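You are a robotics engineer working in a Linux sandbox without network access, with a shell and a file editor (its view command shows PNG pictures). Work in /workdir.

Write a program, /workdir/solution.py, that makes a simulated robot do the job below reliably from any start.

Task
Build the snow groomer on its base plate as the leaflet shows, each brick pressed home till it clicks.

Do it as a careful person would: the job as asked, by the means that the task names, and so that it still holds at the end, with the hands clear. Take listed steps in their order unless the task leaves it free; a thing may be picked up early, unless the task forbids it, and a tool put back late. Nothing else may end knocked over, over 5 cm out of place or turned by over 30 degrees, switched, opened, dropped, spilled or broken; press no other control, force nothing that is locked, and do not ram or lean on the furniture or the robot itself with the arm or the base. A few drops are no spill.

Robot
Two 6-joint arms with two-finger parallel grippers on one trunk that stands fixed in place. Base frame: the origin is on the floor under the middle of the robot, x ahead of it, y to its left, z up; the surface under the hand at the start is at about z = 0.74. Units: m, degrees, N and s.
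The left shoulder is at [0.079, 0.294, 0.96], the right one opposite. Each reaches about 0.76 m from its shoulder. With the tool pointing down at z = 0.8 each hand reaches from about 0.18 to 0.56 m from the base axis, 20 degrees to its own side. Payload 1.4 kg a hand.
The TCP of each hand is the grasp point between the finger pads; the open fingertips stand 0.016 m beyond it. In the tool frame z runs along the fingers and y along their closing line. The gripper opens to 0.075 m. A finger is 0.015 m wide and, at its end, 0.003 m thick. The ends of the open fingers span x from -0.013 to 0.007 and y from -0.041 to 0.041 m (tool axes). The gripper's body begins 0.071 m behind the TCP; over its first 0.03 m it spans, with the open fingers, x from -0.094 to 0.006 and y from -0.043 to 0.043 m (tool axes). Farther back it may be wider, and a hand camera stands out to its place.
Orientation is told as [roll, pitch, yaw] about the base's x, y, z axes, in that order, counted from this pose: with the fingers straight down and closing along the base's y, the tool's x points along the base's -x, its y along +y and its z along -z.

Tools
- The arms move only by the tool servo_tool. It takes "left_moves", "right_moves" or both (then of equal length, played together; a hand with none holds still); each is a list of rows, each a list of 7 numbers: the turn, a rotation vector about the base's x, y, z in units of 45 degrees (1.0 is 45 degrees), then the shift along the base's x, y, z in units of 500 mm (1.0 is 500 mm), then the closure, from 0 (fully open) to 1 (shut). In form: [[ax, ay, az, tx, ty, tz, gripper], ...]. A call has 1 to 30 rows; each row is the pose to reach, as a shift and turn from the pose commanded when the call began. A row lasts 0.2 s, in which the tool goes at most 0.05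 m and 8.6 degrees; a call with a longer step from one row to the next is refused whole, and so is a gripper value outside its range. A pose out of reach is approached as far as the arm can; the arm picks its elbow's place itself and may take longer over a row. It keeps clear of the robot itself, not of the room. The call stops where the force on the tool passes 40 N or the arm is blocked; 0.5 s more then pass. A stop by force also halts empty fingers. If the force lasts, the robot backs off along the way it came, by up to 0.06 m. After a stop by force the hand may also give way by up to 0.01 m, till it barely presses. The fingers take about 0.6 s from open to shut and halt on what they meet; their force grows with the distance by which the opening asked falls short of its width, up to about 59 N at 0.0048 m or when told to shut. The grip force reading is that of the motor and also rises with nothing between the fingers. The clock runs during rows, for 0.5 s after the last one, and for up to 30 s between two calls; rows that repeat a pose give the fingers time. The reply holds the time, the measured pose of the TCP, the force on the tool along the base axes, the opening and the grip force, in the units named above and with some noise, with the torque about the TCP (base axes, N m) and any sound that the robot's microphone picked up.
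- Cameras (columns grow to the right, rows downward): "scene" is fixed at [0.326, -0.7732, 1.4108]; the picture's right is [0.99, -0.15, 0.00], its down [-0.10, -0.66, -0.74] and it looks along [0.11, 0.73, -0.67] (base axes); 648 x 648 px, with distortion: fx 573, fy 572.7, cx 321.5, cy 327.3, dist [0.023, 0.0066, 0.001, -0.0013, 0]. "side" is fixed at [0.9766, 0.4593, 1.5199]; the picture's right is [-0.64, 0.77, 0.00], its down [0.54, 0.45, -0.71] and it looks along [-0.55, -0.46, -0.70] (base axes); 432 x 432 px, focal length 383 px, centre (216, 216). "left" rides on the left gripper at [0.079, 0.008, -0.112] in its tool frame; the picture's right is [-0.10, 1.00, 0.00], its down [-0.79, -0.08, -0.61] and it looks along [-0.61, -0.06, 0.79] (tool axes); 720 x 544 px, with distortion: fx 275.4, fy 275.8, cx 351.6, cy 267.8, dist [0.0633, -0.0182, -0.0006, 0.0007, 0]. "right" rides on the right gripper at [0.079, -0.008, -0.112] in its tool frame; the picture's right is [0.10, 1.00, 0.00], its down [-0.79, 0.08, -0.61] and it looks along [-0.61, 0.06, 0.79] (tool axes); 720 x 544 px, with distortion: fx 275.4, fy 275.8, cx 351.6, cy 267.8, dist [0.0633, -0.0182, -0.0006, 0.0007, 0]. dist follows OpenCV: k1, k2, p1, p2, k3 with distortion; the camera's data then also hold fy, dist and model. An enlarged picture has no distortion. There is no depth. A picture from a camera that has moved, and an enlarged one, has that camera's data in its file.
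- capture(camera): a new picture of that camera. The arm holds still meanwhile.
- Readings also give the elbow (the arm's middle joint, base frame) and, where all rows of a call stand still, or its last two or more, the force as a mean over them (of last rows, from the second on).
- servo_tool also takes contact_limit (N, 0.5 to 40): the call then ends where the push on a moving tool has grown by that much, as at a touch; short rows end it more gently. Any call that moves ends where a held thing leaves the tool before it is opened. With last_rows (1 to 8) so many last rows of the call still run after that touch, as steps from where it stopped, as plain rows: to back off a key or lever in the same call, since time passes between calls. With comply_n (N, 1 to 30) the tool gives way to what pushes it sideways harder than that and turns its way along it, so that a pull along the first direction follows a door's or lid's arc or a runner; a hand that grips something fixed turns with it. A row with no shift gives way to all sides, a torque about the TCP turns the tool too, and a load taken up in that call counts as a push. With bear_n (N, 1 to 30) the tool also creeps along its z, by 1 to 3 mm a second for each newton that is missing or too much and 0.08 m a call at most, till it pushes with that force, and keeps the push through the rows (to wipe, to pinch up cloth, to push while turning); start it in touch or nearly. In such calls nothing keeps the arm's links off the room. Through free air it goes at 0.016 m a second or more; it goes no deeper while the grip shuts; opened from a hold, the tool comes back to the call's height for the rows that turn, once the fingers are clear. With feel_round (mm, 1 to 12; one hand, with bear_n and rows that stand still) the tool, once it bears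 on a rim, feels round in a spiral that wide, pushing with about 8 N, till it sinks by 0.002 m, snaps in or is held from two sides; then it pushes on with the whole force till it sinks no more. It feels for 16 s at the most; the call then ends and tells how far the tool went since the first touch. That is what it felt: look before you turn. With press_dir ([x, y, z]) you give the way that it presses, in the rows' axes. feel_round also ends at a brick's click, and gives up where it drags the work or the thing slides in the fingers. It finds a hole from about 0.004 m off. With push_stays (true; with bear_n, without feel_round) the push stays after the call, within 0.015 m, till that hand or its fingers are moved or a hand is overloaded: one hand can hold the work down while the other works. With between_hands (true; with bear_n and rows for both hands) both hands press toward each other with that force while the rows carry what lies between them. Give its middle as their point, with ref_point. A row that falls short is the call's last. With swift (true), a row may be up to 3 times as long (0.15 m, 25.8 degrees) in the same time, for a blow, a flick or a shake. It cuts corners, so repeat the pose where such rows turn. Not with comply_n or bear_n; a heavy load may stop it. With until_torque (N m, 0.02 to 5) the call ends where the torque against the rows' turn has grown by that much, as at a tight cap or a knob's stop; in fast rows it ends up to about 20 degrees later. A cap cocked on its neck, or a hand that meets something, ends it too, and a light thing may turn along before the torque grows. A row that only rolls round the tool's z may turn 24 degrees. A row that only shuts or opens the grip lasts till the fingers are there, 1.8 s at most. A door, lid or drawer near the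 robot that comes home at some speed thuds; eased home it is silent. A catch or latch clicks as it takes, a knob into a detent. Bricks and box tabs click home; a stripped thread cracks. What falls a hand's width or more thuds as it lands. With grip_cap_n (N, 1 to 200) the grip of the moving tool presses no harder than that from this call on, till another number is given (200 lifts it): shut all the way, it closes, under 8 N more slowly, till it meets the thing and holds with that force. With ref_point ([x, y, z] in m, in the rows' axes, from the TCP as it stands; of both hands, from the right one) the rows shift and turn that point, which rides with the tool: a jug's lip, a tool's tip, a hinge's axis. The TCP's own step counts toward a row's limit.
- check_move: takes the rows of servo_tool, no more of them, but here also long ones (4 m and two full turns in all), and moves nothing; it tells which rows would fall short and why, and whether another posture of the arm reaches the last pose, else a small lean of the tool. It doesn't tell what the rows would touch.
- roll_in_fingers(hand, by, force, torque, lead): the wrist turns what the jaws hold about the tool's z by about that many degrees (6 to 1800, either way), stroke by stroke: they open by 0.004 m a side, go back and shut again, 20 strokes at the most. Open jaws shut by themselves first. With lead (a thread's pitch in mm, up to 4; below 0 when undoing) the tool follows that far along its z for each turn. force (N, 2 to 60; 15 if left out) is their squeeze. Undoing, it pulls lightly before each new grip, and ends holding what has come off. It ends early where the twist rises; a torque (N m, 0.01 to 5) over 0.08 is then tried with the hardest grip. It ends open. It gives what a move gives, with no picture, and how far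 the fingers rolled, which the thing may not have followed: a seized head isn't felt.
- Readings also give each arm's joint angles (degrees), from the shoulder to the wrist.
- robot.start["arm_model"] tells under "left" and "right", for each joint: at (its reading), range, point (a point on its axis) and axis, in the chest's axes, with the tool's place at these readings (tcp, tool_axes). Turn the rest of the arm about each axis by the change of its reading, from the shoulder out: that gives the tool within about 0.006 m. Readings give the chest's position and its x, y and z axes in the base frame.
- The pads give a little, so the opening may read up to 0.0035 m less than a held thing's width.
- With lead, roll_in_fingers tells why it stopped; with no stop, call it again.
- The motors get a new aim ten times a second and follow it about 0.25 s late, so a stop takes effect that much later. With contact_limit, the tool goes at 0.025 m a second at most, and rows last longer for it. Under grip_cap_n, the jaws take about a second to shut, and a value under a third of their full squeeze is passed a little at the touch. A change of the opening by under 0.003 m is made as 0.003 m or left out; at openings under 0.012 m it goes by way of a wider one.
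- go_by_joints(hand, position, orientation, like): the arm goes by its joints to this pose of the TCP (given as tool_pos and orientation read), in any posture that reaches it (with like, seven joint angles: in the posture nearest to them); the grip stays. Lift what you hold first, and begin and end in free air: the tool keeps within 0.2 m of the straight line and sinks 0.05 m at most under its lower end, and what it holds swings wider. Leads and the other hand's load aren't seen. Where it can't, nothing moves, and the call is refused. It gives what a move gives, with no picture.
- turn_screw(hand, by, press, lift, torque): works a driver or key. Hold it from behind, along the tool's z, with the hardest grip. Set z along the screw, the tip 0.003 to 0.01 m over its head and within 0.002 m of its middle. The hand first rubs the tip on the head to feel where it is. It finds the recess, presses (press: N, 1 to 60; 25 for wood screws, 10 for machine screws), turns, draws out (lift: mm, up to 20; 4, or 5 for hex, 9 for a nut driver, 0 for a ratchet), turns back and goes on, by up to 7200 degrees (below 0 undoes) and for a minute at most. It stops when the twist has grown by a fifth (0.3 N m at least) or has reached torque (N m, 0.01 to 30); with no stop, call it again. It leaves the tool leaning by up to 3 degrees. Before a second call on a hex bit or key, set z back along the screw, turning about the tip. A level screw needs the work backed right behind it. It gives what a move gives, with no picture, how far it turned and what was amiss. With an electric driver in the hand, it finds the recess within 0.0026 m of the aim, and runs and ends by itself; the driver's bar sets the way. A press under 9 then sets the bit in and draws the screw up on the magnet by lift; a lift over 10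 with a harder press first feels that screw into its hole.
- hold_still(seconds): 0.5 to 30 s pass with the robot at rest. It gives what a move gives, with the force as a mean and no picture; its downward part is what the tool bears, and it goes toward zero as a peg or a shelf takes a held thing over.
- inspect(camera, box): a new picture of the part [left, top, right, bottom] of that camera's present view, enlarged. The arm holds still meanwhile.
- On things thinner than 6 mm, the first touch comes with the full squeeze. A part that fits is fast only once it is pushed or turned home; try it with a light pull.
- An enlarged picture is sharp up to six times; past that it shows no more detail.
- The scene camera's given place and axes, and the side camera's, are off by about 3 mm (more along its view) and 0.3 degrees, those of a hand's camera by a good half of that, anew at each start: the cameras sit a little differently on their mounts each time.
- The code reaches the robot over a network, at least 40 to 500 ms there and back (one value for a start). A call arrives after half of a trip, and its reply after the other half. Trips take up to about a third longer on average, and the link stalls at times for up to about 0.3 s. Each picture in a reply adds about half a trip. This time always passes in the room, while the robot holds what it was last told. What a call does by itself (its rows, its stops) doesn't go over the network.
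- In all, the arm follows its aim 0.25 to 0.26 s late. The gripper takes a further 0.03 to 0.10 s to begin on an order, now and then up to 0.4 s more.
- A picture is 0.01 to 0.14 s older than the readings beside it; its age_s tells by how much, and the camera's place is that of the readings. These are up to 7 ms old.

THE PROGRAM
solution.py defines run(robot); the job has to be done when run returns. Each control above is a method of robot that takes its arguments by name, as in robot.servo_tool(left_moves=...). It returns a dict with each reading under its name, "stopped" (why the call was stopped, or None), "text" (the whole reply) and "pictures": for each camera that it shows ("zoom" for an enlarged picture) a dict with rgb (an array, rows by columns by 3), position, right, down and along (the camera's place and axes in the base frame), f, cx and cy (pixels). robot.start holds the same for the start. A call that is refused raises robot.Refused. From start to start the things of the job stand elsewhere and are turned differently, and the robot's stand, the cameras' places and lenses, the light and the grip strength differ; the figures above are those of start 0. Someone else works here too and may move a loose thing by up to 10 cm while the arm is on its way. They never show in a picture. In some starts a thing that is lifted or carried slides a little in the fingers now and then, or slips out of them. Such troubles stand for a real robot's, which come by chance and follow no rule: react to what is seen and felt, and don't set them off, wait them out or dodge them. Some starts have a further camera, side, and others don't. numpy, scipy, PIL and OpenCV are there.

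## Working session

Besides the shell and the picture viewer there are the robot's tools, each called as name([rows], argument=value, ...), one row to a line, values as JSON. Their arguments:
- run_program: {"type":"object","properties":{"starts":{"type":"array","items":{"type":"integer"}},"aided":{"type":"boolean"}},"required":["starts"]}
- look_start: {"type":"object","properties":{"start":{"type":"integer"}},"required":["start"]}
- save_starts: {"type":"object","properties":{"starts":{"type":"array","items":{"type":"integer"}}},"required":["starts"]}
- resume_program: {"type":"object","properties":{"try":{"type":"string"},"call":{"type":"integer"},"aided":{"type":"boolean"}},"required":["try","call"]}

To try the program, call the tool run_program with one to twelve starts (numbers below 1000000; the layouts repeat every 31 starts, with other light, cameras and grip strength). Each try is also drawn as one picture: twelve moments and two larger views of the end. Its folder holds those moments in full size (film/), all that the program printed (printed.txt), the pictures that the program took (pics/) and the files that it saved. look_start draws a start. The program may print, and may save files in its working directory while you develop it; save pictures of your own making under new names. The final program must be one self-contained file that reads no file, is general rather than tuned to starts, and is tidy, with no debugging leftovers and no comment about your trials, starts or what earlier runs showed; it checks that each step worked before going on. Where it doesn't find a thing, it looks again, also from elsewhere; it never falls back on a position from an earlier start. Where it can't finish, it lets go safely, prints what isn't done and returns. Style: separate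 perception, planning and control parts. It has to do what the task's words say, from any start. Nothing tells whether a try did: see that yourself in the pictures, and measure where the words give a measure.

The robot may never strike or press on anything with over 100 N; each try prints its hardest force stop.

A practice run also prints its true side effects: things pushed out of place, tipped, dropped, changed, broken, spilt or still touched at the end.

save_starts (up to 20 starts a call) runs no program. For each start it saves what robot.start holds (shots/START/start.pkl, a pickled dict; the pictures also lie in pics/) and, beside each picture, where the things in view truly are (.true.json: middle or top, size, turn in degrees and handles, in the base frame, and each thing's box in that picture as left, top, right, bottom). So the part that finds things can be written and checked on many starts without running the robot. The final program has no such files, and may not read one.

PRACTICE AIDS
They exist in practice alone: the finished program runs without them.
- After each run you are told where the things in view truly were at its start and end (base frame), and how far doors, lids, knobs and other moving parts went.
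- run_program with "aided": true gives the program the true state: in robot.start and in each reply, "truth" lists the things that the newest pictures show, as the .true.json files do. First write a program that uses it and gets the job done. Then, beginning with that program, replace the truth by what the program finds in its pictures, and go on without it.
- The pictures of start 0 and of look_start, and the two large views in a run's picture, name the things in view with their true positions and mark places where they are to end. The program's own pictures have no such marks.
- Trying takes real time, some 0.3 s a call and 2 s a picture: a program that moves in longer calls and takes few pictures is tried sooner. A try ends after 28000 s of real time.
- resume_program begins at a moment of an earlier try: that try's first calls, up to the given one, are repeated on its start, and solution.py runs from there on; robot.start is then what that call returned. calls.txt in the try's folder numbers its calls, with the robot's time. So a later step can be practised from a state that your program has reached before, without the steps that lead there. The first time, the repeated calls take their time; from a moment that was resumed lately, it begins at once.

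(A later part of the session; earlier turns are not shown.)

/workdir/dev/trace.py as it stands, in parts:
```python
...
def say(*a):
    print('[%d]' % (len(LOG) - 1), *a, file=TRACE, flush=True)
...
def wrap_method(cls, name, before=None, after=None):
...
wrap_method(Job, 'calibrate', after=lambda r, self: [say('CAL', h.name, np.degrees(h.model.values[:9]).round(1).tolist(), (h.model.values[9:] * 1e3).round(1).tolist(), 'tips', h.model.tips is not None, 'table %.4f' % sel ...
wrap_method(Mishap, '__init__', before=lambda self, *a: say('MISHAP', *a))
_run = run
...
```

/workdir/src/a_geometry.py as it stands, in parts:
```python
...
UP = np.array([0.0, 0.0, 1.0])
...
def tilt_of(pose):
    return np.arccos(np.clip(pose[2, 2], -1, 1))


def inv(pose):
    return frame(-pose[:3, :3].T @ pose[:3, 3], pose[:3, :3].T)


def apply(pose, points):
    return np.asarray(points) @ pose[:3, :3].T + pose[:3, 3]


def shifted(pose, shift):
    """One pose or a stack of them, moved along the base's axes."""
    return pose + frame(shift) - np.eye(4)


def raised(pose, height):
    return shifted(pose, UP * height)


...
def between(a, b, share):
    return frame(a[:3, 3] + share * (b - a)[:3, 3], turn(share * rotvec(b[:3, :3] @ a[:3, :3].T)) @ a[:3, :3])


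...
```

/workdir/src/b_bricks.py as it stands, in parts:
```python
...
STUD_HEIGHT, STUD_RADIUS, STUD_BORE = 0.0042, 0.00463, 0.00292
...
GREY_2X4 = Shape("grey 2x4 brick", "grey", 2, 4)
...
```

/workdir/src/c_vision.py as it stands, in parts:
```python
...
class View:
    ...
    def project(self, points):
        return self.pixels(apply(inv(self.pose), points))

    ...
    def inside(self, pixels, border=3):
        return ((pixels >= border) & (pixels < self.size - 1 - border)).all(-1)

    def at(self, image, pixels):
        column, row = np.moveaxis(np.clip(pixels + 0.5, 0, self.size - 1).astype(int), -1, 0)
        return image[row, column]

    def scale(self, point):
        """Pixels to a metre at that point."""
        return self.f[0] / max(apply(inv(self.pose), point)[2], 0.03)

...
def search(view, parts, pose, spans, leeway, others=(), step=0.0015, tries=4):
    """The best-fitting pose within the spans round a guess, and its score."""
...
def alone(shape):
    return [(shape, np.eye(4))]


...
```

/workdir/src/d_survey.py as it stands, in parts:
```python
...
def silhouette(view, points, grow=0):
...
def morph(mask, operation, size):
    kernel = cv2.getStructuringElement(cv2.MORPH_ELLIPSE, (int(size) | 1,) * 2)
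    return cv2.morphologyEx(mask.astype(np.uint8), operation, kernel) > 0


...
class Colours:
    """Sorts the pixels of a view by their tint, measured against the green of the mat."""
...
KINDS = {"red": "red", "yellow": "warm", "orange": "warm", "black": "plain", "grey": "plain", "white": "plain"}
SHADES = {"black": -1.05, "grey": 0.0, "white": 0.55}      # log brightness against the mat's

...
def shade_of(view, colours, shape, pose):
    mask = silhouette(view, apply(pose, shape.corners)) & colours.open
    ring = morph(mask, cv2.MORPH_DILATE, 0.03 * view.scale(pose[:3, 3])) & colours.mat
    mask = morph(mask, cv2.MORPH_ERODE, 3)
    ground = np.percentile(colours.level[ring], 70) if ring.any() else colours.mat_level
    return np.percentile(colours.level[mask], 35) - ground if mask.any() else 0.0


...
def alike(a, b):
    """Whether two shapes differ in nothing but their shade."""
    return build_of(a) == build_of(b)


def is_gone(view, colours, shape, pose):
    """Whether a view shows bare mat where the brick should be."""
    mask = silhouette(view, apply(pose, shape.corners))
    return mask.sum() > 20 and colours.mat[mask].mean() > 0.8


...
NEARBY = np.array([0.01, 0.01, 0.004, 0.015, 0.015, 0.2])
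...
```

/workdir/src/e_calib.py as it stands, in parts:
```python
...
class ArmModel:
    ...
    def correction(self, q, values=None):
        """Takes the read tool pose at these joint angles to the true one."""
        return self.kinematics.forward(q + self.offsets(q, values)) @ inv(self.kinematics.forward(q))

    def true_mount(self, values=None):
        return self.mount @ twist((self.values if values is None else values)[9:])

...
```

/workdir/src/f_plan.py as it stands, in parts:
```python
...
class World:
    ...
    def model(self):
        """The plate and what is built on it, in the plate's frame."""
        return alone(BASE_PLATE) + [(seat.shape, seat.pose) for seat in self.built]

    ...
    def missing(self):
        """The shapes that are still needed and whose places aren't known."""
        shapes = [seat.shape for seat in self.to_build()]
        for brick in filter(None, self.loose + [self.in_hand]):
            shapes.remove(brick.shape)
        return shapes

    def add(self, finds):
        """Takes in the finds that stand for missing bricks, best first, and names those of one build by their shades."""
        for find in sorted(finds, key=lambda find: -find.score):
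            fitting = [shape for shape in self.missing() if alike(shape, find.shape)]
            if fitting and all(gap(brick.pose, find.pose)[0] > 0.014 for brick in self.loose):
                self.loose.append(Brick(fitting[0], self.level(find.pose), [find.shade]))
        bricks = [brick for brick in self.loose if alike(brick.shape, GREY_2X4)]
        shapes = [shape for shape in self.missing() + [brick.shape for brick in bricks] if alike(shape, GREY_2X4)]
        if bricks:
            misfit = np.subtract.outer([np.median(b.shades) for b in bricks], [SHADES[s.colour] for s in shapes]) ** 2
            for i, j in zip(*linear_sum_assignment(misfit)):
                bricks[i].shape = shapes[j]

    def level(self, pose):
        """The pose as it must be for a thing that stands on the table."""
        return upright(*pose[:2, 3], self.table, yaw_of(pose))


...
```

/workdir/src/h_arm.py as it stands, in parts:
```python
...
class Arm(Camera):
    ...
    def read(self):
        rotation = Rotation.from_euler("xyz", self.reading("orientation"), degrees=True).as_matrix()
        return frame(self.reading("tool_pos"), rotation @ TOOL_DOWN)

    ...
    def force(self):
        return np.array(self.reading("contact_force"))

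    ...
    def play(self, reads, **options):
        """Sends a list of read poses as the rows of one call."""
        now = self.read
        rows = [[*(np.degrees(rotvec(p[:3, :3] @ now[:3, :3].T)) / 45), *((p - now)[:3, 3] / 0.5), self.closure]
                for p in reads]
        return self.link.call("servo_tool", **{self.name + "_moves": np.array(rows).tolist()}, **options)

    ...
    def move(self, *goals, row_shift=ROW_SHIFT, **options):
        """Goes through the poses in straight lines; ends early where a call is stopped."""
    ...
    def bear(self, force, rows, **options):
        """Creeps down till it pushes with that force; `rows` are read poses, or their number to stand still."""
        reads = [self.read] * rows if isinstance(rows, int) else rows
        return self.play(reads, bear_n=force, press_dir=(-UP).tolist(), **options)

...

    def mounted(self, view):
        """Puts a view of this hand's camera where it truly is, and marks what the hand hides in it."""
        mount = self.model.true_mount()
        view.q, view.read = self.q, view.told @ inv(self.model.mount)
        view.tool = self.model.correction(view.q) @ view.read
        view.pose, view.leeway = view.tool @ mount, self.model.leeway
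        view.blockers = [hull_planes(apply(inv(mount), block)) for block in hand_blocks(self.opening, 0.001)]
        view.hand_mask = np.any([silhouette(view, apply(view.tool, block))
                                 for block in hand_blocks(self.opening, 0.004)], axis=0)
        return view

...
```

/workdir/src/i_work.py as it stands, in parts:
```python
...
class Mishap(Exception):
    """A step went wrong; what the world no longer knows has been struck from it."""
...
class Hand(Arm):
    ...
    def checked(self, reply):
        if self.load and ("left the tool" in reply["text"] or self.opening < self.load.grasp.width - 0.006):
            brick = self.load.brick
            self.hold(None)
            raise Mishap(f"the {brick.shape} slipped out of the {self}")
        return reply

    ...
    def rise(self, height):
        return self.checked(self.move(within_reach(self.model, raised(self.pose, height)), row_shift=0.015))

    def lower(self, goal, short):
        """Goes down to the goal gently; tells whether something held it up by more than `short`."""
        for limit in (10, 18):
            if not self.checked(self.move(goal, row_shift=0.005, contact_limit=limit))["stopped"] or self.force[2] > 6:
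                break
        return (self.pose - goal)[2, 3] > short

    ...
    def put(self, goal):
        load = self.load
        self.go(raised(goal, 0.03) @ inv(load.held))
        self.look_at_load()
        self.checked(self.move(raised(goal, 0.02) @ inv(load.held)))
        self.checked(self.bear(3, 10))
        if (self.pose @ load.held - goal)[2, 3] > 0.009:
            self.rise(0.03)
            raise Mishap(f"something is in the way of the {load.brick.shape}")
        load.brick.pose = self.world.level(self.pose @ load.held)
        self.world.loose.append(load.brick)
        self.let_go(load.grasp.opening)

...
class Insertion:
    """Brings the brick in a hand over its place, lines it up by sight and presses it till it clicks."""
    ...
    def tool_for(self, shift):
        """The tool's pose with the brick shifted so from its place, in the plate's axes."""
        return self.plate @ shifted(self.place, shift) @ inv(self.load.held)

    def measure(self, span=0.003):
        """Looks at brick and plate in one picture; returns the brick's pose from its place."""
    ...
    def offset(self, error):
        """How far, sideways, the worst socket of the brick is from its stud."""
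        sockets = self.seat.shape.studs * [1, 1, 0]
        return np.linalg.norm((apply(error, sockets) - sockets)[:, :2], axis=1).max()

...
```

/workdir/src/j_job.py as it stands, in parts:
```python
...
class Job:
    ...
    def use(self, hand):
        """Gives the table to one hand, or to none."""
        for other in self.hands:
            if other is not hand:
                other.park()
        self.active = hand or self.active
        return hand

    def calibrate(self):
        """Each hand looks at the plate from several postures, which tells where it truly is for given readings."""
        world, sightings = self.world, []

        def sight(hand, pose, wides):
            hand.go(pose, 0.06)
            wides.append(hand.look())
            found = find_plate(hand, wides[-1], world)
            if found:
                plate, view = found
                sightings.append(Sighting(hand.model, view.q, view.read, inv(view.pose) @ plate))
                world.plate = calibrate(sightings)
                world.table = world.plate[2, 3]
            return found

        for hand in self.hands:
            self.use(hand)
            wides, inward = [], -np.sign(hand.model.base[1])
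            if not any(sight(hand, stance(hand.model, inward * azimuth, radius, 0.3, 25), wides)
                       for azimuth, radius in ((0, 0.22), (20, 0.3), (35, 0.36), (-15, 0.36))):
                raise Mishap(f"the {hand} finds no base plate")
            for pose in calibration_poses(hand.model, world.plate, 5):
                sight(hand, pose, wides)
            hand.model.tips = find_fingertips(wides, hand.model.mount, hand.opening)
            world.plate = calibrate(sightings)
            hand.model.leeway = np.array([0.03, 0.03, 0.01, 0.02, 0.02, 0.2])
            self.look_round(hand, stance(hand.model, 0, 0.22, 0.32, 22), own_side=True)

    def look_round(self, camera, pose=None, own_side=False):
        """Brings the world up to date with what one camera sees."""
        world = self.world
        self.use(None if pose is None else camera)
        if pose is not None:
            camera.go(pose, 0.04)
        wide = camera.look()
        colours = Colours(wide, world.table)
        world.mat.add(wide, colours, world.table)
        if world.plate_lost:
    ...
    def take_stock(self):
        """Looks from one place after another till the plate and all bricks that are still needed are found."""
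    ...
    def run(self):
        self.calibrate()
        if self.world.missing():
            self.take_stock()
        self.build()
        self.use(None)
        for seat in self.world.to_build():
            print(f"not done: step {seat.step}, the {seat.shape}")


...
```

```bash
cd /workdir; cat > dev/sub.py <<'EOF'
def sub(path, old, new, count=1):
    path='/workdir/'+path;s=open(path).read(); assert old in s, (path, old); open(path,'w').write(s.replace(old,new,count))
EOF
python3 - <<'EOF'
exec(open('/workdir/dev/sub.py').read())
sub('src/d_survey.py','SHADES = {"black": -1.05, "grey": 0.0, "white": 0.55}      # log brightness against the mat\'s','SHADES = {"black": -0.9, "grey": 0.3, "white": 0.72}       # log brightness of a top against the mat\'s')
sub('src/d_survey.py','''    mask = silhouette(view, apply(pose, shape.corners)) & colours.open
    ring = morph(mask, cv2.MORPH_DILATE, 0.03 * view.scale(pose[:3, 3])) & colours.mat
    mask = morph(mask, cv2.MORPH_ERODE, 3)
    ground = np.percentile(colours.level[ring], 70) if ring.any() else colours.mat_level
    return np.percentile(colours.level[mask], 35) - ground if mask.any() else 0.0
''','''    """How bright the brick's top is against the mat round it."""
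    top = silhouette(view, apply(pose, shape.corners[shape.corners[:, 2] > shape.height - 0.001] * [0.9, 0.95, 1]))
    ring = silhouette(view, apply(pose, shape.outline), 0.02 * view.scale(pose[:3, 3])) & colours.mat
    ground = np.percentile(colours.level[ring], 70) if ring.any() else colours.mat_level
    return np.percentile(colours.level[top], 55) - ground if top.any() else 0.0


def shades_in(view, bricks, table):
    """The shades of those bricks that a wide view shows whole, by brick."""
    colours, shades = Colours(view, table), {}
    for brick in bricks:
        pixels = view.project(apply(brick.pose, brick.shape.corners))
        if view.inside(pixels, 8).all() and view.at(colours.open, pixels).all():
            pose, score = search(view, alone(brick.shape), brick.pose, [0.014, 0.014, 0, 0, 0, 0], NEARBY, step=0.002, tries=2)
            if score > 0.35 and not is_gone(view, colours, brick.shape, pose):
                shades[brick] = shade_of(view, colours, brick.shape, pose)
    return shades
''')
sub('src/f_plan.py','''        bricks = [brick for brick in self.loose if alike(brick.shape, GREY_2X4)]
        shapes =''','''        self.name_by_shade()

    def lookalikes(self):
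        """The loose bricks that only their shade tells apart."""
        return [brick for brick in self.loose if alike(brick.shape, GREY_2X4)]

    def name_by_shade(self):
        bricks = self.lookalikes()
        shapes =''')
sub('src/f_plan.py','''missing bricks, best first, and names those of one build by their shades."""''','''missing bricks, best first."""''')
sub('src/h_arm.py','''    def mounted(self, view):
        """Puts a view of this hand's camera where it truly is, and marks what the hand hides in it."""
        mount = self.model.true_mount()
        view.q, view.read = self.q, view.told @ inv(self.model.mount)
        view.tool = self.model.correction(view.q) @ view.read
        view.pose, view.leeway = view.tool @ mount, self.model.leeway
''','''    def placed(self, view):
        """Puts a view of this hand's camera where it truly was."""
        view.tool = self.model.correction(view.q) @ view.read
        view.pose, view.leeway = view.tool @ self.model.true_mount(), self.model.leeway
        return view

    def mounted(self, view):
        """Places a new view and marks what the hand hides in it."""
        mount = self.model.true_mount()
        view.q, view.read = self.q, view.told @ inv(self.model.mount)
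        self.placed(view)
''')
sub('src/j_job.py','''        for hand in self.hands:
            self.use(hand)
            wides, inward = [], -np.sign(hand.model.base[1])
''','''        views = [camera.lens for camera in self.fixed]
        for hand in self.hands:
            self.use(hand)
            wides, inward = [], -np.sign(hand.model.base[1])
''')
sub('src/j_job.py','''0.32, 22), own_side=True)
''','''0.32, 22), own_side=True)
            views += map(hand.placed, wides)
        return views

    def compare_shades(self, views):
        """Glare and shadows mislead in any one view, so black, grey and white are told apart over many."""
        for view in views:
            for brick, shade in shades_in(view, self.world.lookalikes(), self.world.table).items():
                brick.shades.append(shade)
        self.world.name_by_shade()
''')
sub('src/j_job.py','''        self.calibrate()
        if self.world.missing():
            self.take_stock()
''','''        views = self.calibrate()
        if self.world.missing():
            self.take_stock()
        self.compare_shades(views)
''')
sub('src/i_work.py','''        self.checked(self.move(raised(goal, 0.02) @ inv(load.held)))
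        self.checked(self.bear(3, 10))
        if (self.pose @ load.held - goal)[2, 3] > 0.009:
            self.rise(0.03)
            raise Mishap(f"something is in the way of the {load.brick.shape}")
''','''        if self.lower(goal @ inv(load.held), 0.01):
            self.rise(0.03)
            raise Mishap(f"something is in the way of the {load.brick.shape}")
        self.checked(self.bear(5, 6))
''')
sub('dev/trace.py','''wrap_method(Mishap''','''wrap_method(Job, 'compare_shades', after=lambda r, self, views: [say('SHADE', b.shape.colour, b.pose[:2, 3].round(2), '%.2f' % np.median(b.shades), *np.sort(b.shades).round(1)) for b in self.world.lookalikes()])
wrap_method(Mishap''')
EOF
cat > dev/x_search.py <<'EOF'
class Stop(BaseException): pass
_rng = np.random.default_rng(int(time.time()) % 1000); _trials = [0]
def spiral(R, turns, n=28):
    t = np.arange(1, n + 1) / n; r = R * np.minimum(t * n / 2, 1) * (1 - t) / (1 - 2 / n); a = 2 * np.pi * turns * t
    return np.c_[r * np.cos(a), r * np.sin(a), 0 * t]
def outin(R, turns, n=28):
    t = np.arange(1, n + 1) / n; r = R * np.minimum(t / .85, (1 - t) / .15); a = 2 * np.pi * turns * t
    return np.c_[r * np.cos(a), r * np.sin(a), 0 * t]
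PAT = [('in3/3.5', 3, spiral(.0035, 4)), ('in5/5', 5, spiral(.005, 4)), ('in1.5/3', 1.5, spiral(.003, 4)), ('out3/4', 3, outin(.004, 4)), ('none', 4, np.zeros((8, 3)))]
_engage = Insertion.engage
def engage(self):
    hand = self.hand; error = self.measure()
    for k in range(10):
        if _trials[0] >= 30: raise Stop()
        name, F, path = PAT[_trials[0] % len(PAT)]; _trials[0] += 1
        goal = self.tool_for(UP * (self.HOVER + .001))
        hand.move(between(hand.pose, goal, .8), row_shift=.006); e0 = self.measure(); p0 = self.plate
        drop = UP * (e0[2, 3] - STUD_HEIGHT + F / 2000); miss = self.plate[:3, :3] @ self.place[:3, :3] @ (e0[:3, 3] * [1, 1, 0]) * .5
        rows = [shifted(hand.read, -miss - drop * s) for s in (.6, 1)] + [shifted(hand.read, p - miss - drop) for p in path]
        hand.bear(F, rows); f = hand.force[2]; e1 = self.measure(.005)
        say('TRIAL', name, self.seat.shape.name, 'o0 %.2f o1 %.2f z %.1f F %.1f tilt %.1f plate %.1f' % (1e3 * self.offset(e0), 1e3 * self.offset(e1), 1e3 * e1[2, 3], f, np.degrees(tilt_of(e1)), 1e3 * np.linalg.norm((self.plate - p0)[:2, 3])), 'CLICK' * self.clicked)
        if self.clicked: return True
        if k == 9 and self.offset(e1) < .0005: return True
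        hand.play([raised(hand.read, .005), raised(hand.read, .009)]); error = self.measure()
        if error[2, 3] < .0042 and self.offset(error) < .0007:
            say('STUCK'); hand.bear(10, 10); return True
    return _engage(self)
Insertion.engage = engage
Insertion.FEEL = 4
_run2 = run
def run(robot):
    try: _run2(robot)
    except Stop: pass
EOF
dev/build.sh dev/trace.py dev/x_search.py
```

```text
(no output)
```

run_program(starts=[36,34,53,32,37,40])

```text
start 36: the program ran to its end; ended at 1075 s after 534 calls; force stops 0; side effects: groomer is still touched; picture: runs/018_start36/film.png
truly, at the start (base frame, m): light blue base plate middle [0.489, -0.115, 0.745], turned 94.0 degrees; yellow two-by-four sloped brick middle [0.431, -0.476, 0.752], turned -101.0 degrees; grey two-by-four brick middle [0.339, 0.3, 0.752], turned -15.0 degrees; black two-by-two sloped brick middle [0.709, -0.389, 0.752], turned 18.0 degrees; black two-by-two sloped brick middle [0.474, -0.348, 0.752], turned -5.0 degrees; black two-by-four brick middle [0.66, -0.313, 0.752], turned 117.0 degrees; black two-by-four brick middle [0.436, 0.045, 0.752], turned -96.0 degrees; red two-by-six brick middle [0.421, 0.213, 0.752], turned -127.0 degrees; yellow one-by-two brick middle [0.381, 0.01, 0.752], turned 18.0 degrees; yellow one-by-two brick middle [0.602, 0.057, 0.752], turned 160.0 degrees; red two-by-six brick middle [0.329, -0.411, 0.752], turned 79.0 degrees; white two-by-four brick middle [0.544, 0.325, 0.752], turned 114.0 degrees; red two-by-four sloped brick middle [0.605, -0.508, 0.752], turned 147.0 degrees; red two-by-four building plate middle [0.392, -0.302, 0.745], turned 24.0 degrees; orange round brick middle [0.357, -0.237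, 0.752], turned -121.0 degrees; grey round brick middle [0.486, 0.057, 0.752], turned 63.0 degrees
truly, at the end (base frame, m): light blue base plate middle [0.496, -0.118, 0.745], turned 95.0 degrees; yellow two-by-four sloped brick middle [0.489, -0.039, 0.758], turned 95.0 degrees; grey two-by-four brick middle [0.502, -0.198, 0.758], turned 5.0 degrees; black two-by-two sloped brick middle [0.461, -0.089, 0.758], turned 95.0 degrees; black two-by-two sloped brick middle [0.525, -0.084, 0.758], turned 95.0 degrees; black two-by-four brick middle [0.465, -0.137, 0.758], turned -85.0 degrees; black two-by-four brick middle [0.529, -0.132, 0.758], turned -85.0 degrees; red two-by-six brick middle [0.421, 0.213, 0.752], turned -127.0 degrees; yellow one-by-two brick middle [0.525, -0.092, 0.777], turned -175.0 degrees; yellow one-by-two brick middle [0.462, -0.097, 0.778], turned -175.0 degrees; red two-by-six brick middle [0.495, -0.119, 0.783], turned -175.0 degrees; white two-by-four brick middle [0.544, 0.325, 0.752], turned 114.0 degrees; red two-by-four sloped brick middle [0.605, -0.508, 0.752], turned 147.0 degrees; red two-by-four building plate middle [0.392, -0.302, 0.745], turned 24.0 degrees; orange round brick middle [0.357, -0.237, 0.752], turned -121.0 degrees; grey round brick middle [0.486, 0.057, 0.752], turned 63.0 degrees
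the yellow 1x2 brick isn't where it was

start 34: the program ran to its end; ended at 748 s after 403 calls; force stops 0; side effects: groomer is still touched; picture: runs/018_start34/film.png
truly, at the start (base frame, m): light blue base plate middle [0.432, -0.115, 0.745], turned 111.0 degrees; yellow two-by-four sloped brick middle [0.612, -0.445, 0.752], turned -164.0 degrees; grey two-by-four brick middle [0.34, 0.2, 0.752], turned -97.0 degrees; black two-by-two sloped brick middle [0.42, -0.413, 0.752], turned 24.0 degrees; black two-by-two sloped brick middle [0.378, -0.336, 0.752], turned 153.0 degrees; black two-by-four brick middle [0.581, -0.1, 0.752], turned -30.0 degrees; black two-by-four brick middle [0.57, 0.118, 0.752], turned 30.0 degrees; red two-by-six brick middle [0.623, 0.234, 0.752], turned -84.0 degrees; yellow one-by-two brick middle [0.39, 0.064, 0.752], turned -9.0 degrees; yellow one-by-two brick middle [0.353, 0.129, 0.752], turned 162.0 degrees; red two-by-six brick middle [0.63, -0.328, 0.752], turned -32.0 degrees; white two-by-four brick middle [0.328, 0.306, 0.752], turned -121.0 degrees; red two-by-four sloped brick middle [0.386, -0.495, 0.752], turned 133.0 degrees; red two-by-four building plate middle [0.497, -0.573, 0.745], turned -70.0 degrees; orange round brick middle [0.397, 0.265, 0.752], turned 77.0 degrees; grey round brick middle [0.292, -0.086, 0.752], turned 132.0 degrees
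truly, at the end (base frame, m): light blue base plate middle [0.433, -0.115, 0.749], turned 112.0 degrees; yellow two-by-four sloped brick middle [0.462, -0.189, 0.764], turned -68.0 degrees; grey two-by-four brick middle [0.403, -0.04, 0.759], turned -158.0 degrees; black two-by-two sloped brick middle [0.474, -0.133, 0.763], turned -68.0 degrees; black two-by-two sloped brick middle [0.415, -0.156, 0.762], turned -68.0 degrees; black two-by-four brick middle [0.456, -0.088, 0.762], turned 112.0 degrees; black two-by-four brick middle [0.397, -0.112, 0.761], turned -68.0 degrees; red two-by-six brick middle [0.623, 0.234, 0.752], turned -84.0 degrees; yellow one-by-two brick middle [0.471, -0.125, 0.783], turned -158.0 degrees; yellow one-by-two brick middle [0.411, -0.149, 0.781], turned 22.0 degrees; red two-by-six brick middle [0.63, -0.328, 0.752], turned -32.0 degrees; white two-by-four brick middle [0.328, 0.306, 0.752], turned -121.0 degrees; red two-by-four sloped brick middle [0.386, -0.495, 0.752], turned 133.0 degrees; red two-by-four building plate middle [0.497, -0.573, 0.745], turned -70.0 degrees; orange round brick middle [0.397, 0.265, 0.752], turned 77.0 degrees; grey round brick middle [0.292, -0.086, 0.752], turned 132.0 degrees
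the black 2x4 brick isn't where it was

start 53: the program ran to its end; ended at 1039 s after 579 calls; force stops 0; side effects: groomer is still touched; picture: runs/018_start53/film.png
truly, at the start (base frame, m): light blue base plate middle [0.477, -0.065, 0.745], turned -91.0 degrees; yellow two-by-four sloped brick middle [0.586, -0.362, 0.752], turned 5.0 degrees; grey two-by-four brick middle [0.611, 0.254, 0.752], turned 21.0 degrees; black two-by-two sloped brick middle [0.37, -0.334, 0.752], turned 152.0 degrees; black two-by-two sloped brick middle [0.599, -0.139, 0.752], turned -85.0 degrees; black two-by-four brick middle [0.338, -0.104, 0.752], turned -96.0 degrees; black two-by-four brick middle [0.36, 0.12, 0.752], turned 60.0 degrees; red two-by-six brick middle [0.437, 0.366, 0.752], turned 132.0 degrees; yellow one-by-two brick middle [0.433, 0.183, 0.752], turned 154.0 degrees; yellow one-by-two brick middle [0.473, 0.102, 0.752], turned -124.0 degrees; red two-by-six brick middle [0.419, -0.257, 0.752], turned -165.0 degrees; white two-by-four brick middle [0.332, 0.026, 0.752], turned 141.0 degrees; red two-by-four sloped brick middle [0.503, -0.261, 0.752], turned 177.0 degrees; red two-by-four building plate middle [0.322, -0.182, 0.745], turned 159.0 degrees; orange round brick middle [0.381, 0.463, 0.752], turned 61.0 degrees; grey round brick middle [0.305, 0.199, 0.752], turned -131.0 degrees
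truly, at the end (base frame, m): light blue base plate middle [0.484, -0.066, 0.745], turned -91.0 degrees; yellow two-by-four sloped brick middle [0.483, -0.146, 0.758], turned -91.0 degrees; grey two-by-four brick middle [0.486, 0.014, 0.758], turned -1.0 degrees; black two-by-two sloped brick middle [0.452, -0.097, 0.758], turned -91.0 degrees; black two-by-two sloped brick middle [0.516, -0.098, 0.758], turned -91.0 degrees; black two-by-four brick middle [0.453, -0.049, 0.758], turned -91.0 degrees; black two-by-four brick middle [0.517, -0.05, 0.758], turned 89.0 degrees; red two-by-six brick middle [0.485, -0.034, 0.777], turned -1.0 degrees; yellow one-by-two brick middle [0.454, -0.089, 0.781], turned 179.0 degrees; yellow one-by-two brick middle [0.516, -0.09, 0.777], turned -1.0 degrees; red two-by-six brick middle [0.484, -0.066, 0.777], turned 179.0 degrees; white two-by-four brick middle [0.484, -0.066, 0.797], turned 179.0 degrees; red two-by-four sloped brick middle [0.485, -0.034, 0.797], turned 89.0 degrees; red two-by-four building plate middle [0.484, -0.066, 0.809], turned 179.0 degrees; orange round brick middle [0.381, 0.463, 0.752], turned 61.0 degrees; grey round brick middle [0.462, -0.043, 0.825], turned -110.0 degrees

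start 32: the program ran to its end; ended at 1660 s after 844 calls; force stops 0; side effects: groomer is still touched; groomer is still touched; picture: runs/018_start32/film.png
truly, at the start (base frame, m): light blue base plate middle [0.447, -0.015, 0.745], turned 5.0 degrees; yellow two-by-four sloped brick middle [0.556, -0.213, 0.752], turned -1.0 degrees; grey two-by-four brick middle [0.538, 0.189, 0.752], turned -146.0 degrees; black two-by-two sloped brick middle [0.408, -0.467, 0.752], turned 164.0 degrees; black two-by-two sloped brick middle [0.386, -0.274, 0.752], turned -128.0 degrees; black two-by-four brick middle [0.623, -0.385, 0.752], turned -131.0 degrees; black two-by-four brick middle [0.433, 0.214, 0.752], turned -95.0 degrees; red two-by-six brick middle [0.493, 0.464, 0.752], turned -130.0 degrees; yellow one-by-two brick middle [0.533, -0.123, 0.752], turned -160.0 degrees; yellow one-by-two brick middle [0.729, 0.257, 0.752], turned -78.0 degrees; red two-by-six brick middle [0.409, -0.197, 0.752], turned -153.0 degrees; white two-by-four brick middle [0.615, 0.097, 0.752], turned 60.0 degrees; red two-by-four sloped brick middle [0.655, -0.147, 0.752], turned -23.0 degrees; red two-by-four building plate middle [0.623, -0.509, 0.745], turned 99.0 degrees; orange round brick middle [0.514, 0.095, 0.752], turned 9.0 degrees; grey round brick middle [0.374, 0.092, 0.752], turned 125.0 degrees
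truly, at the end (base frame, m): light blue base plate middle [0.287, 0.394, 0.965], turned 114.0 degrees; yellow two-by-four sloped brick middle [0.319, 0.321, 0.98], turned -66.0 degrees; grey two-by-four brick middle [0.254, 0.467, 0.976], turned -156.0 degrees; black two-by-two sloped brick middle [0.27, 0.352, 0.977], turned -66.0 degrees; black two-by-two sloped brick middle [0.329, 0.378, 0.98], turned -66.0 degrees; black two-by-four brick middle [0.309, 0.421, 0.98], turned -66.0 degrees; black two-by-four brick middle [0.251, 0.395, 0.976], turned -66.0 degrees; red two-by-six brick middle [0.285, 0.394, 0.997], turned -156.0 degrees; yellow one-by-two brick middle [0.266, 0.359, 0.996], turned 24.0 degrees; yellow one-by-two brick middle [0.324, 0.385, 0.999], turned 23.0 degrees; red two-by-six brick middle [0.409, -0.197, 0.752], turned -153.0 degrees; white two-by-four brick middle [0.615, 0.097, 0.752], turned 60.0 degrees; red two-by-four sloped brick middle [0.655, -0.147, 0.752], turned -23.0 degrees; red two-by-four building plate middle [0.623, -0.509, 0.745], turned 99.0 degrees; orange round brick middle [0.513, 0.275, 0.752], turned -1.0 degrees; grey round brick middle [0.374, 0.092, 0.752], turned 125.0 degrees
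the base plate isn't where it was
something is in the way of the red 2x6 brick
something is in the way of the red 2x6 brick
something is in the way of the red 2x6 brick
something is in the way of the red 2x6 brick
something is in the way of the red 2x6 brick
something is in the way of the red 2x6 brick
something is in the way of the red 2x6 brick
something is in the way of the red 2x6 brick
not done: step 5, the red 2x6 brick
not done: step 6, the red 2x6 brick
not done: step 7, the white 2x4 brick
not done: step 8, the red 2x4 plate
not done: step 8, the red 2x4 slope
not done: step 9, the grey round brick
not done: step 9, the orange round brick

start 37: the program ran to its end; ended at 1487 s after 776 calls; force stops 0; side effects: groomer is still touched; picture: runs/018_start37/film.png
truly, at the start (base frame, m): light blue base plate middle [0.499, -0.118, 0.745], turned -6.0 degrees; yellow two-by-four sloped brick middle [0.371, -0.261, 0.752], turned -12.0 degrees; grey two-by-four brick middle [0.442, 0.37, 0.752], turned -10.0 degrees; black two-by-two sloped brick middle [0.651, -0.586, 0.752], turned -141.0 degrees; black two-by-two sloped brick middle [0.405, -0.416, 0.752], turned 30.0 degrees; black two-by-four brick middle [0.45, -0.276, 0.752], turned 90.0 degrees; black two-by-four brick middle [0.561, 0.082, 0.752], turned 58.0 degrees; red two-by-six brick middle [0.54, 0.255, 0.752], turned 75.0 degrees; yellow one-by-two brick middle [0.626, 0.016, 0.752], turned -161.0 degrees; yellow one-by-two brick middle [0.574, 0.149, 0.752], turned 167.0 degrees; red two-by-six brick middle [0.496, -0.436, 0.752], turned -87.0 degrees; white two-by-four brick middle [0.411, 0.203, 0.752], turned 43.0 degrees; red two-by-four sloped brick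 middle [0.734, -0.385, 0.752], turned 147.0 degrees; red two-by-four building plate middle [0.577, -0.271, 0.745], turned 56.0 degrees; orange round brick middle [0.376, 0.054, 0.752], turned -144.0 degrees; grey round brick middle [0.365, -0.07, 0.752], turned 56.0 degrees
truly, at the end (base frame, m): light blue base plate middle [0.501, -0.109, 0.745], turned -7.0 degrees; yellow two-by-four sloped brick middle [0.422, -0.1, 0.758], turned 173.0 degrees; grey two-by-four brick middle [0.581, -0.118, 0.758], turned 83.0 degrees; black two-by-two sloped brick middle [0.465, -0.137, 0.758], turned 173.0 degrees; black two-by-two sloped brick middle [0.473, -0.074, 0.758], turned 173.0 degrees; black two-by-four brick middle [0.521, -0.079, 0.758], turned -7.0 degrees; black two-by-four brick middle [0.513, -0.143, 0.758], turned 173.0 degrees; red two-by-six brick middle [0.54, 0.255, 0.752], turned 75.0 degrees; yellow one-by-two brick middle [0.491, -0.141, 0.778], turned -109.0 degrees; yellow one-by-two brick middle [0.481, -0.075, 0.777], turned 83.0 degrees; red two-by-six brick middle [0.288, -0.392, 0.99], turned 157.0 degrees; white two-by-four brick middle [0.411, 0.203, 0.752], turned 43.0 degrees; red two-by-four sloped brick middle [0.734, -0.385, 0.752], turned 147.0 degrees; red two-by-four building plate middle [0.577, -0.271, 0.745], turned 56.0 degrees; orange round brick middle [0.376, 0.054, 0.752], turned -144.0 degrees; grey round brick middle [0.365, -0.07, 0.752], turned 56.0 degrees
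the red 2x6 brick touches something on its way in
the red 2x6 brick touches something on its way in
the red 2x6 brick touches something on its way in
the red 2x6 brick touches something on its way in
the red 2x6 brick touches something on its way in
the red 2x6 brick sits in the fingers so that they would meet the model
the red 2x6 brick touches something on its way in
the red 2x6 brick touches something on its way in
the red 2x6 brick touches something on its way in
not done: step 5, the red 2x6 brick
not done: step 6, the red 2x6 brick
not done: step 7, the white 2x4 brick
not done: step 8, the red 2x4 plate
not done: step 8, the red 2x4 slope
not done: step 9, the grey round brick
not done: step 9, the orange round brick

start 40: the program ran to its end; ended at 841 s after 487 calls; force stops 0; side effects: groomer is still touched; picture: runs/018_start40/film.png
truly, at the start (base frame, m): light blue base plate middle [0.571, -0.113, 0.745], turned 98.0 degrees; yellow two-by-four sloped brick middle [0.55, -0.308, 0.752], turned -15.0 degrees; grey two-by-four brick middle [0.519, 0.051, 0.752], turned -179.0 degrees; black two-by-two sloped brick middle [0.352, -0.379, 0.752], turned -82.0 degrees; black two-by-two sloped brick middle [0.551, -0.447, 0.752], turned 51.0 degrees; black two-by-four brick middle [0.429, -0.502, 0.752], turned 58.0 degrees; black two-by-four brick middle [0.52, 0.143, 0.752], turned -52.0 degrees; red two-by-six brick middle [0.496, 0.334, 0.752], turned 133.0 degrees; yellow one-by-two brick middle [0.404, 0.347, 0.752], turned 15.0 degrees; yellow one-by-two brick middle [0.364, 0.199, 0.752], turned -119.0 degrees; red two-by-six brick middle [0.412, -0.02, 0.752], turned -143.0 degrees; white two-by-four brick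 middle [0.343, -0.231, 0.752], turned 172.0 degrees; red two-by-four sloped brick middle [0.374, -0.158, 0.752], turned 0.0 degrees; red two-by-four building plate middle [0.454, -0.23, 0.745], turned -98.0 degrees; orange round brick middle [0.405, 0.125, 0.752], turned 66.0 degrees; grey round brick middle [0.452, 0.217, 0.752], turned -140.0 degrees
truly, at the end (base frame, m): light blue base plate middle [0.503, -0.15, 0.745], turned 90.0 degrees; yellow two-by-four sloped brick middle [0.502, -0.07, 0.758], turned 90.0 degrees; grey two-by-four brick middle [0.503, -0.23, 0.758], turned 0.0 degrees; black two-by-two sloped brick middle [0.534, -0.118, 0.758], turned 90.0 degrees; black two-by-two sloped brick middle [0.47, -0.118, 0.758], turned 90.0 degrees; black two-by-four brick middle [0.535, -0.166, 0.758], turned -90.0 degrees; black two-by-four brick middle [0.471, -0.166, 0.758], turned -90.0 degrees; red two-by-six brick middle [0.496, 0.334, 0.752], turned 133.0 degrees; yellow one-by-two brick middle [0.471, -0.127, 0.783], turned 0.0 degrees; yellow one-by-two brick middle [0.534, -0.126, 0.777], turned 0.0 degrees; red two-by-six brick middle [0.412, -0.02, 0.752], turned -143.0 degrees; white two-by-four brick middle [0.343, -0.231, 0.752], turned 172.0 degrees; red two-by-four sloped brick middle [0.374, -0.158, 0.752], turned 0.0 degrees; red two-by-four building plate middle [0.448, -0.357, 0.745], turned -91.0 degrees; orange round brick middle [0.405, 0.125, 0.752], turned 66.0 degrees; grey round brick middle [0.452, 0.217, 0.752], turned -140.0 degrees
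the black 2x2 slope isn't where it was
```

```bash
cd /workdir; grep -h SHADE runs/018_*/trace.txt | grep -v black | cut -c6-100; python3 - <<'EOF'
import glob,re,collections
R=collections.defaultdict(list)
for f in sorted(glob.glob('/workdir/runs/018_*/trace.txt')):
    T=open(f).read().split('\n')
    for k,l in enumerate(T):
        m=re.search(r'TRIAL (\S+) (.*) o0 (\S+) o1 (\S+) z (\S+) F (\S+) tilt (\S+) plate (\S+)',l)
        if m: R[m[1]].append((float(m[3]),float(m[4]),float(m[5]),float(m[6]),float(m[7]),float(m[8]),any('STUCK' in x for x in T[k:k+5]),'CLICK' in l))
import numpy as np
for n,r in R.items():
    r=np.array(r);ok=r[:,1]<.5
    print(n,len(r),'captured',ok.sum(),'stuck',int(r[:,6].sum()),'click',int(r[:,7].sum()),'F %.1f'%r[:,3].mean(),'plate %.1f'%r[:,5].mean(),'z ok',np.median(r[ok,2]),'z fail',np.median(r[~ok,2]))
    print('    ',' '.join('%.1f>%.1f'%(a,b) for a,b in sorted(r[:,:2].tolist())))
EOF
```

```text
SHADE white [0.62 0.12] 0.56 0.5 0.5 0.6 0.6 0.7
SHADE grey [0.54 0.21] 0.25 0.2
SHADE white [0.33 0.32] 0.73 0.6 0.7 0.7 0.8
SHADE grey [0.34 0.21] 0.33 0.2 0.3 0.3 0.3 0.4
SHADE grey [0.36 0.29] 0.33 0.2 0.4
SHADE white [0.56 0.32] 0.55 0.0 0.6 0.6
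SHADE white [0.41 0.19] 0.64 0.6 0.6 0.6 0.6 0.7 0.7
SHADE grey [0.45 0.36] 0.24 0.2
SHADE white [ 0.35 -0.23] 0.76 0.7 0.7 0.8 0.8 0.8
SHADE grey [0.52 0.06] 0.23 0.2 0.2 0.2 0.3 0.4
SHADE white [0.32 0.02] 0.67 0.6 0.6 0.7 0.7 0.7 0.7 0.8
SHADE grey [0.61 0.24] 0.13 -0.1 -0.0 0.3 0.3
in3/3.5 30 captured 13 stuck 13 click 1 F 4.2 plate 1.3 z ok 3.0 z fail 3.5
     0.2>1.5 0.4>0.3 0.4>1.2 0.5>0.2 0.8>0.1 0.9>0.1 0.9>0.6 0.9>1.5 0.9>1.2 1.0>1.5 1.0>2.2 1.0>1.8 1.0>0.3 1.0>1.2 1.0>1.8 1.1>0.1 1.1>0.3 1.1>1.6 1.2>1.2 1.3>1.7 1.5>1.3 1.5>1.9 1.6>0.1 1.7>0.5 2.0>0.3 2.0>0.1 2.5>0.3 2.5>0.7 2.5>1.7 2.6>0.1
in5/5 30 captured 3 stuck 5 click 2 F 5.7 plate 1.3 z ok 2.2 z fail 3.8
     0.4>0.4 0.4>1.2 0.6>0.7 0.6>1.3 0.6>0.1 0.6>1.5 0.9>1.5 0.9>1.8 0.9>1.3 1.0>1.1 1.1>0.7 1.1>2.0 1.2>1.1 1.3>1.3 1.3>1.2 1.3>1.4 1.4>1.3 1.4>1.4 1.5>1.2 1.5>1.8 1.6>0.5 1.7>0.7 1.7>1.0 1.8>0.1 1.9>0.8 2.1>1.0 2.3>0.6 2.4>2.3 2.4>2.2 2.9>1.4
in1.5/3 30 captured 6 stuck 9 click 2 F 2.8 plate 1.0 z ok 2.9 z fail 3.4
     0.2>0.1 0.4>2.0 0.4>1.8 0.4>2.7 0.5>0.8 0.6>1.1 0.7>1.9 0.7>0.5 0.7>0.6 0.8>0.8 0.9>0.9 1.0>4.5 1.0>0.3 1.0>2.3 1.0>1.1 1.0>1.5 1.1>2.1 1.1>0.4 1.2>2.3 1.3>0.2 1.3>1.6 1.4>2.8 1.6>1.2 1.6>1.2 1.6>0.1 1.8>2.0 2.2>3.1 2.4>2.6 2.4>3.2 2.5>0.5
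out3/4 30 captured 5 stuck 7 click 3 F 4.5 plate 1.2 z ok 2.9 z fail 3.5
     0.5>0.2 0.7>1.1 0.7>1.5 0.8>1.9 0.9>0.5 0.9>1.3 0.9>1.1 1.0>0.6 1.0>1.2 1.2>1.5 1.2>1.6 1.5>1.1 1.6>2.7 1.6>0.1 1.8>5.2 1.9>1.4 1.9>1.5 2.0>1.1 2.1>0.9 2.1>1.8 2.2>1.7 2.3>1.4 2.3>0.1 2.5>1.8 2.5>0.7 2.6>2.5 2.7>0.9 3.0>1.9 3.2>0.2 3.8>0.3
none 29 captured 6 stuck 5 click 2 F 5.4 plate 0.7 z ok 3.1 z fail 3.7
     0.6>0.2 0.7>1.2 0.7>1.6 0.8>1.2 0.9>0.6 1.0>1.2 1.0>1.2 1.0>0.9 1.0>0.2 1.1>1.4 1.1>1.4 1.1>0.9 1.4>1.4 1.5>1.7 1.6>1.4 1.6>0.8 1.7>2.1 1.7>0.3 1.7>1.3 1.8>1.0 1.9>0.8 1.9>0.4 2.0>1.4 2.0>2.1 2.1>2.0 2.4>0.3 2.8>0.4 2.9>1.2 3.1>1.1
```

```bash
cd /workdir; wc -l src/*.py; ls dev runs
```

```text
# Notes
## Leaflet (same 15 bricks in all 31 layouts). Plate 12 (u) x 8 (v), pitch 16 mm, brick 19.2 high, plates 6.4, studs ~4.2
step2: grey 2x4 u0-1 v2-5 L0; yellow slope 2x4 u10-11 v2-5 L0 (studs u=10, slopes to +u)
step3: black slope 2x2 u7-8 v1-2 and v5-6 L0 (studs u=7)
step4: black 2x4 u3-6 v1-2 and v5-6 L0
step5: yellow 1x2 u7 v1-2, v5-6 L1; red 2x6 u5-6 v1-6 L1
step6: red 2x6 u3-4 v1-6 L1
step7: white 2x4 u5-6 v2-5 L2
step8: red plate 2x4 u5-6 v2-5 L3; red slope 2x4 u3-4 v2-5 L2 (studs u=4, slopes to -u)
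step9: grey round 1x1 u4 v2 L3; orange round 2x2 u5-6 v3-4 L3+1/3
shots/N/ hold start.pkl + truth for layouts 0..30
   156 src/a_geometry.py
   146 src/b_bricks.py
   256 src/c_vision.py
   249 src/d_survey.py
   111 src/e_calib.py
   185 src/f_plan.py
   390 src/g_grasps.py
   152 src/h_arm.py
   324 src/i_work.py
   149 src/j_job.py
  2118 total
dev:
build.sh
layouts.py
load.py
logs.py
mosaic.py
plot.py
rect.py
replay.py
sheet.py
show.sh
sub.py
test_plan.py
test_survey.py
tools.py
trace.py
x_feel.py
x_search.py

runs:
003_start8
004_start8
005_start8
006_start8
007_start3
008_start0
009_start3
010_start3
011_start26
011_start3
012_start22
012_start26
013_start34
013_start54
013_start55
014_start34
015_start34
015_start51
015_start53
016_start34
016_start53
017_start34
017_start36
017_start43
017_start51
018_start32
018_start34
018_start36
018_start37
018_start40
018_start53
```

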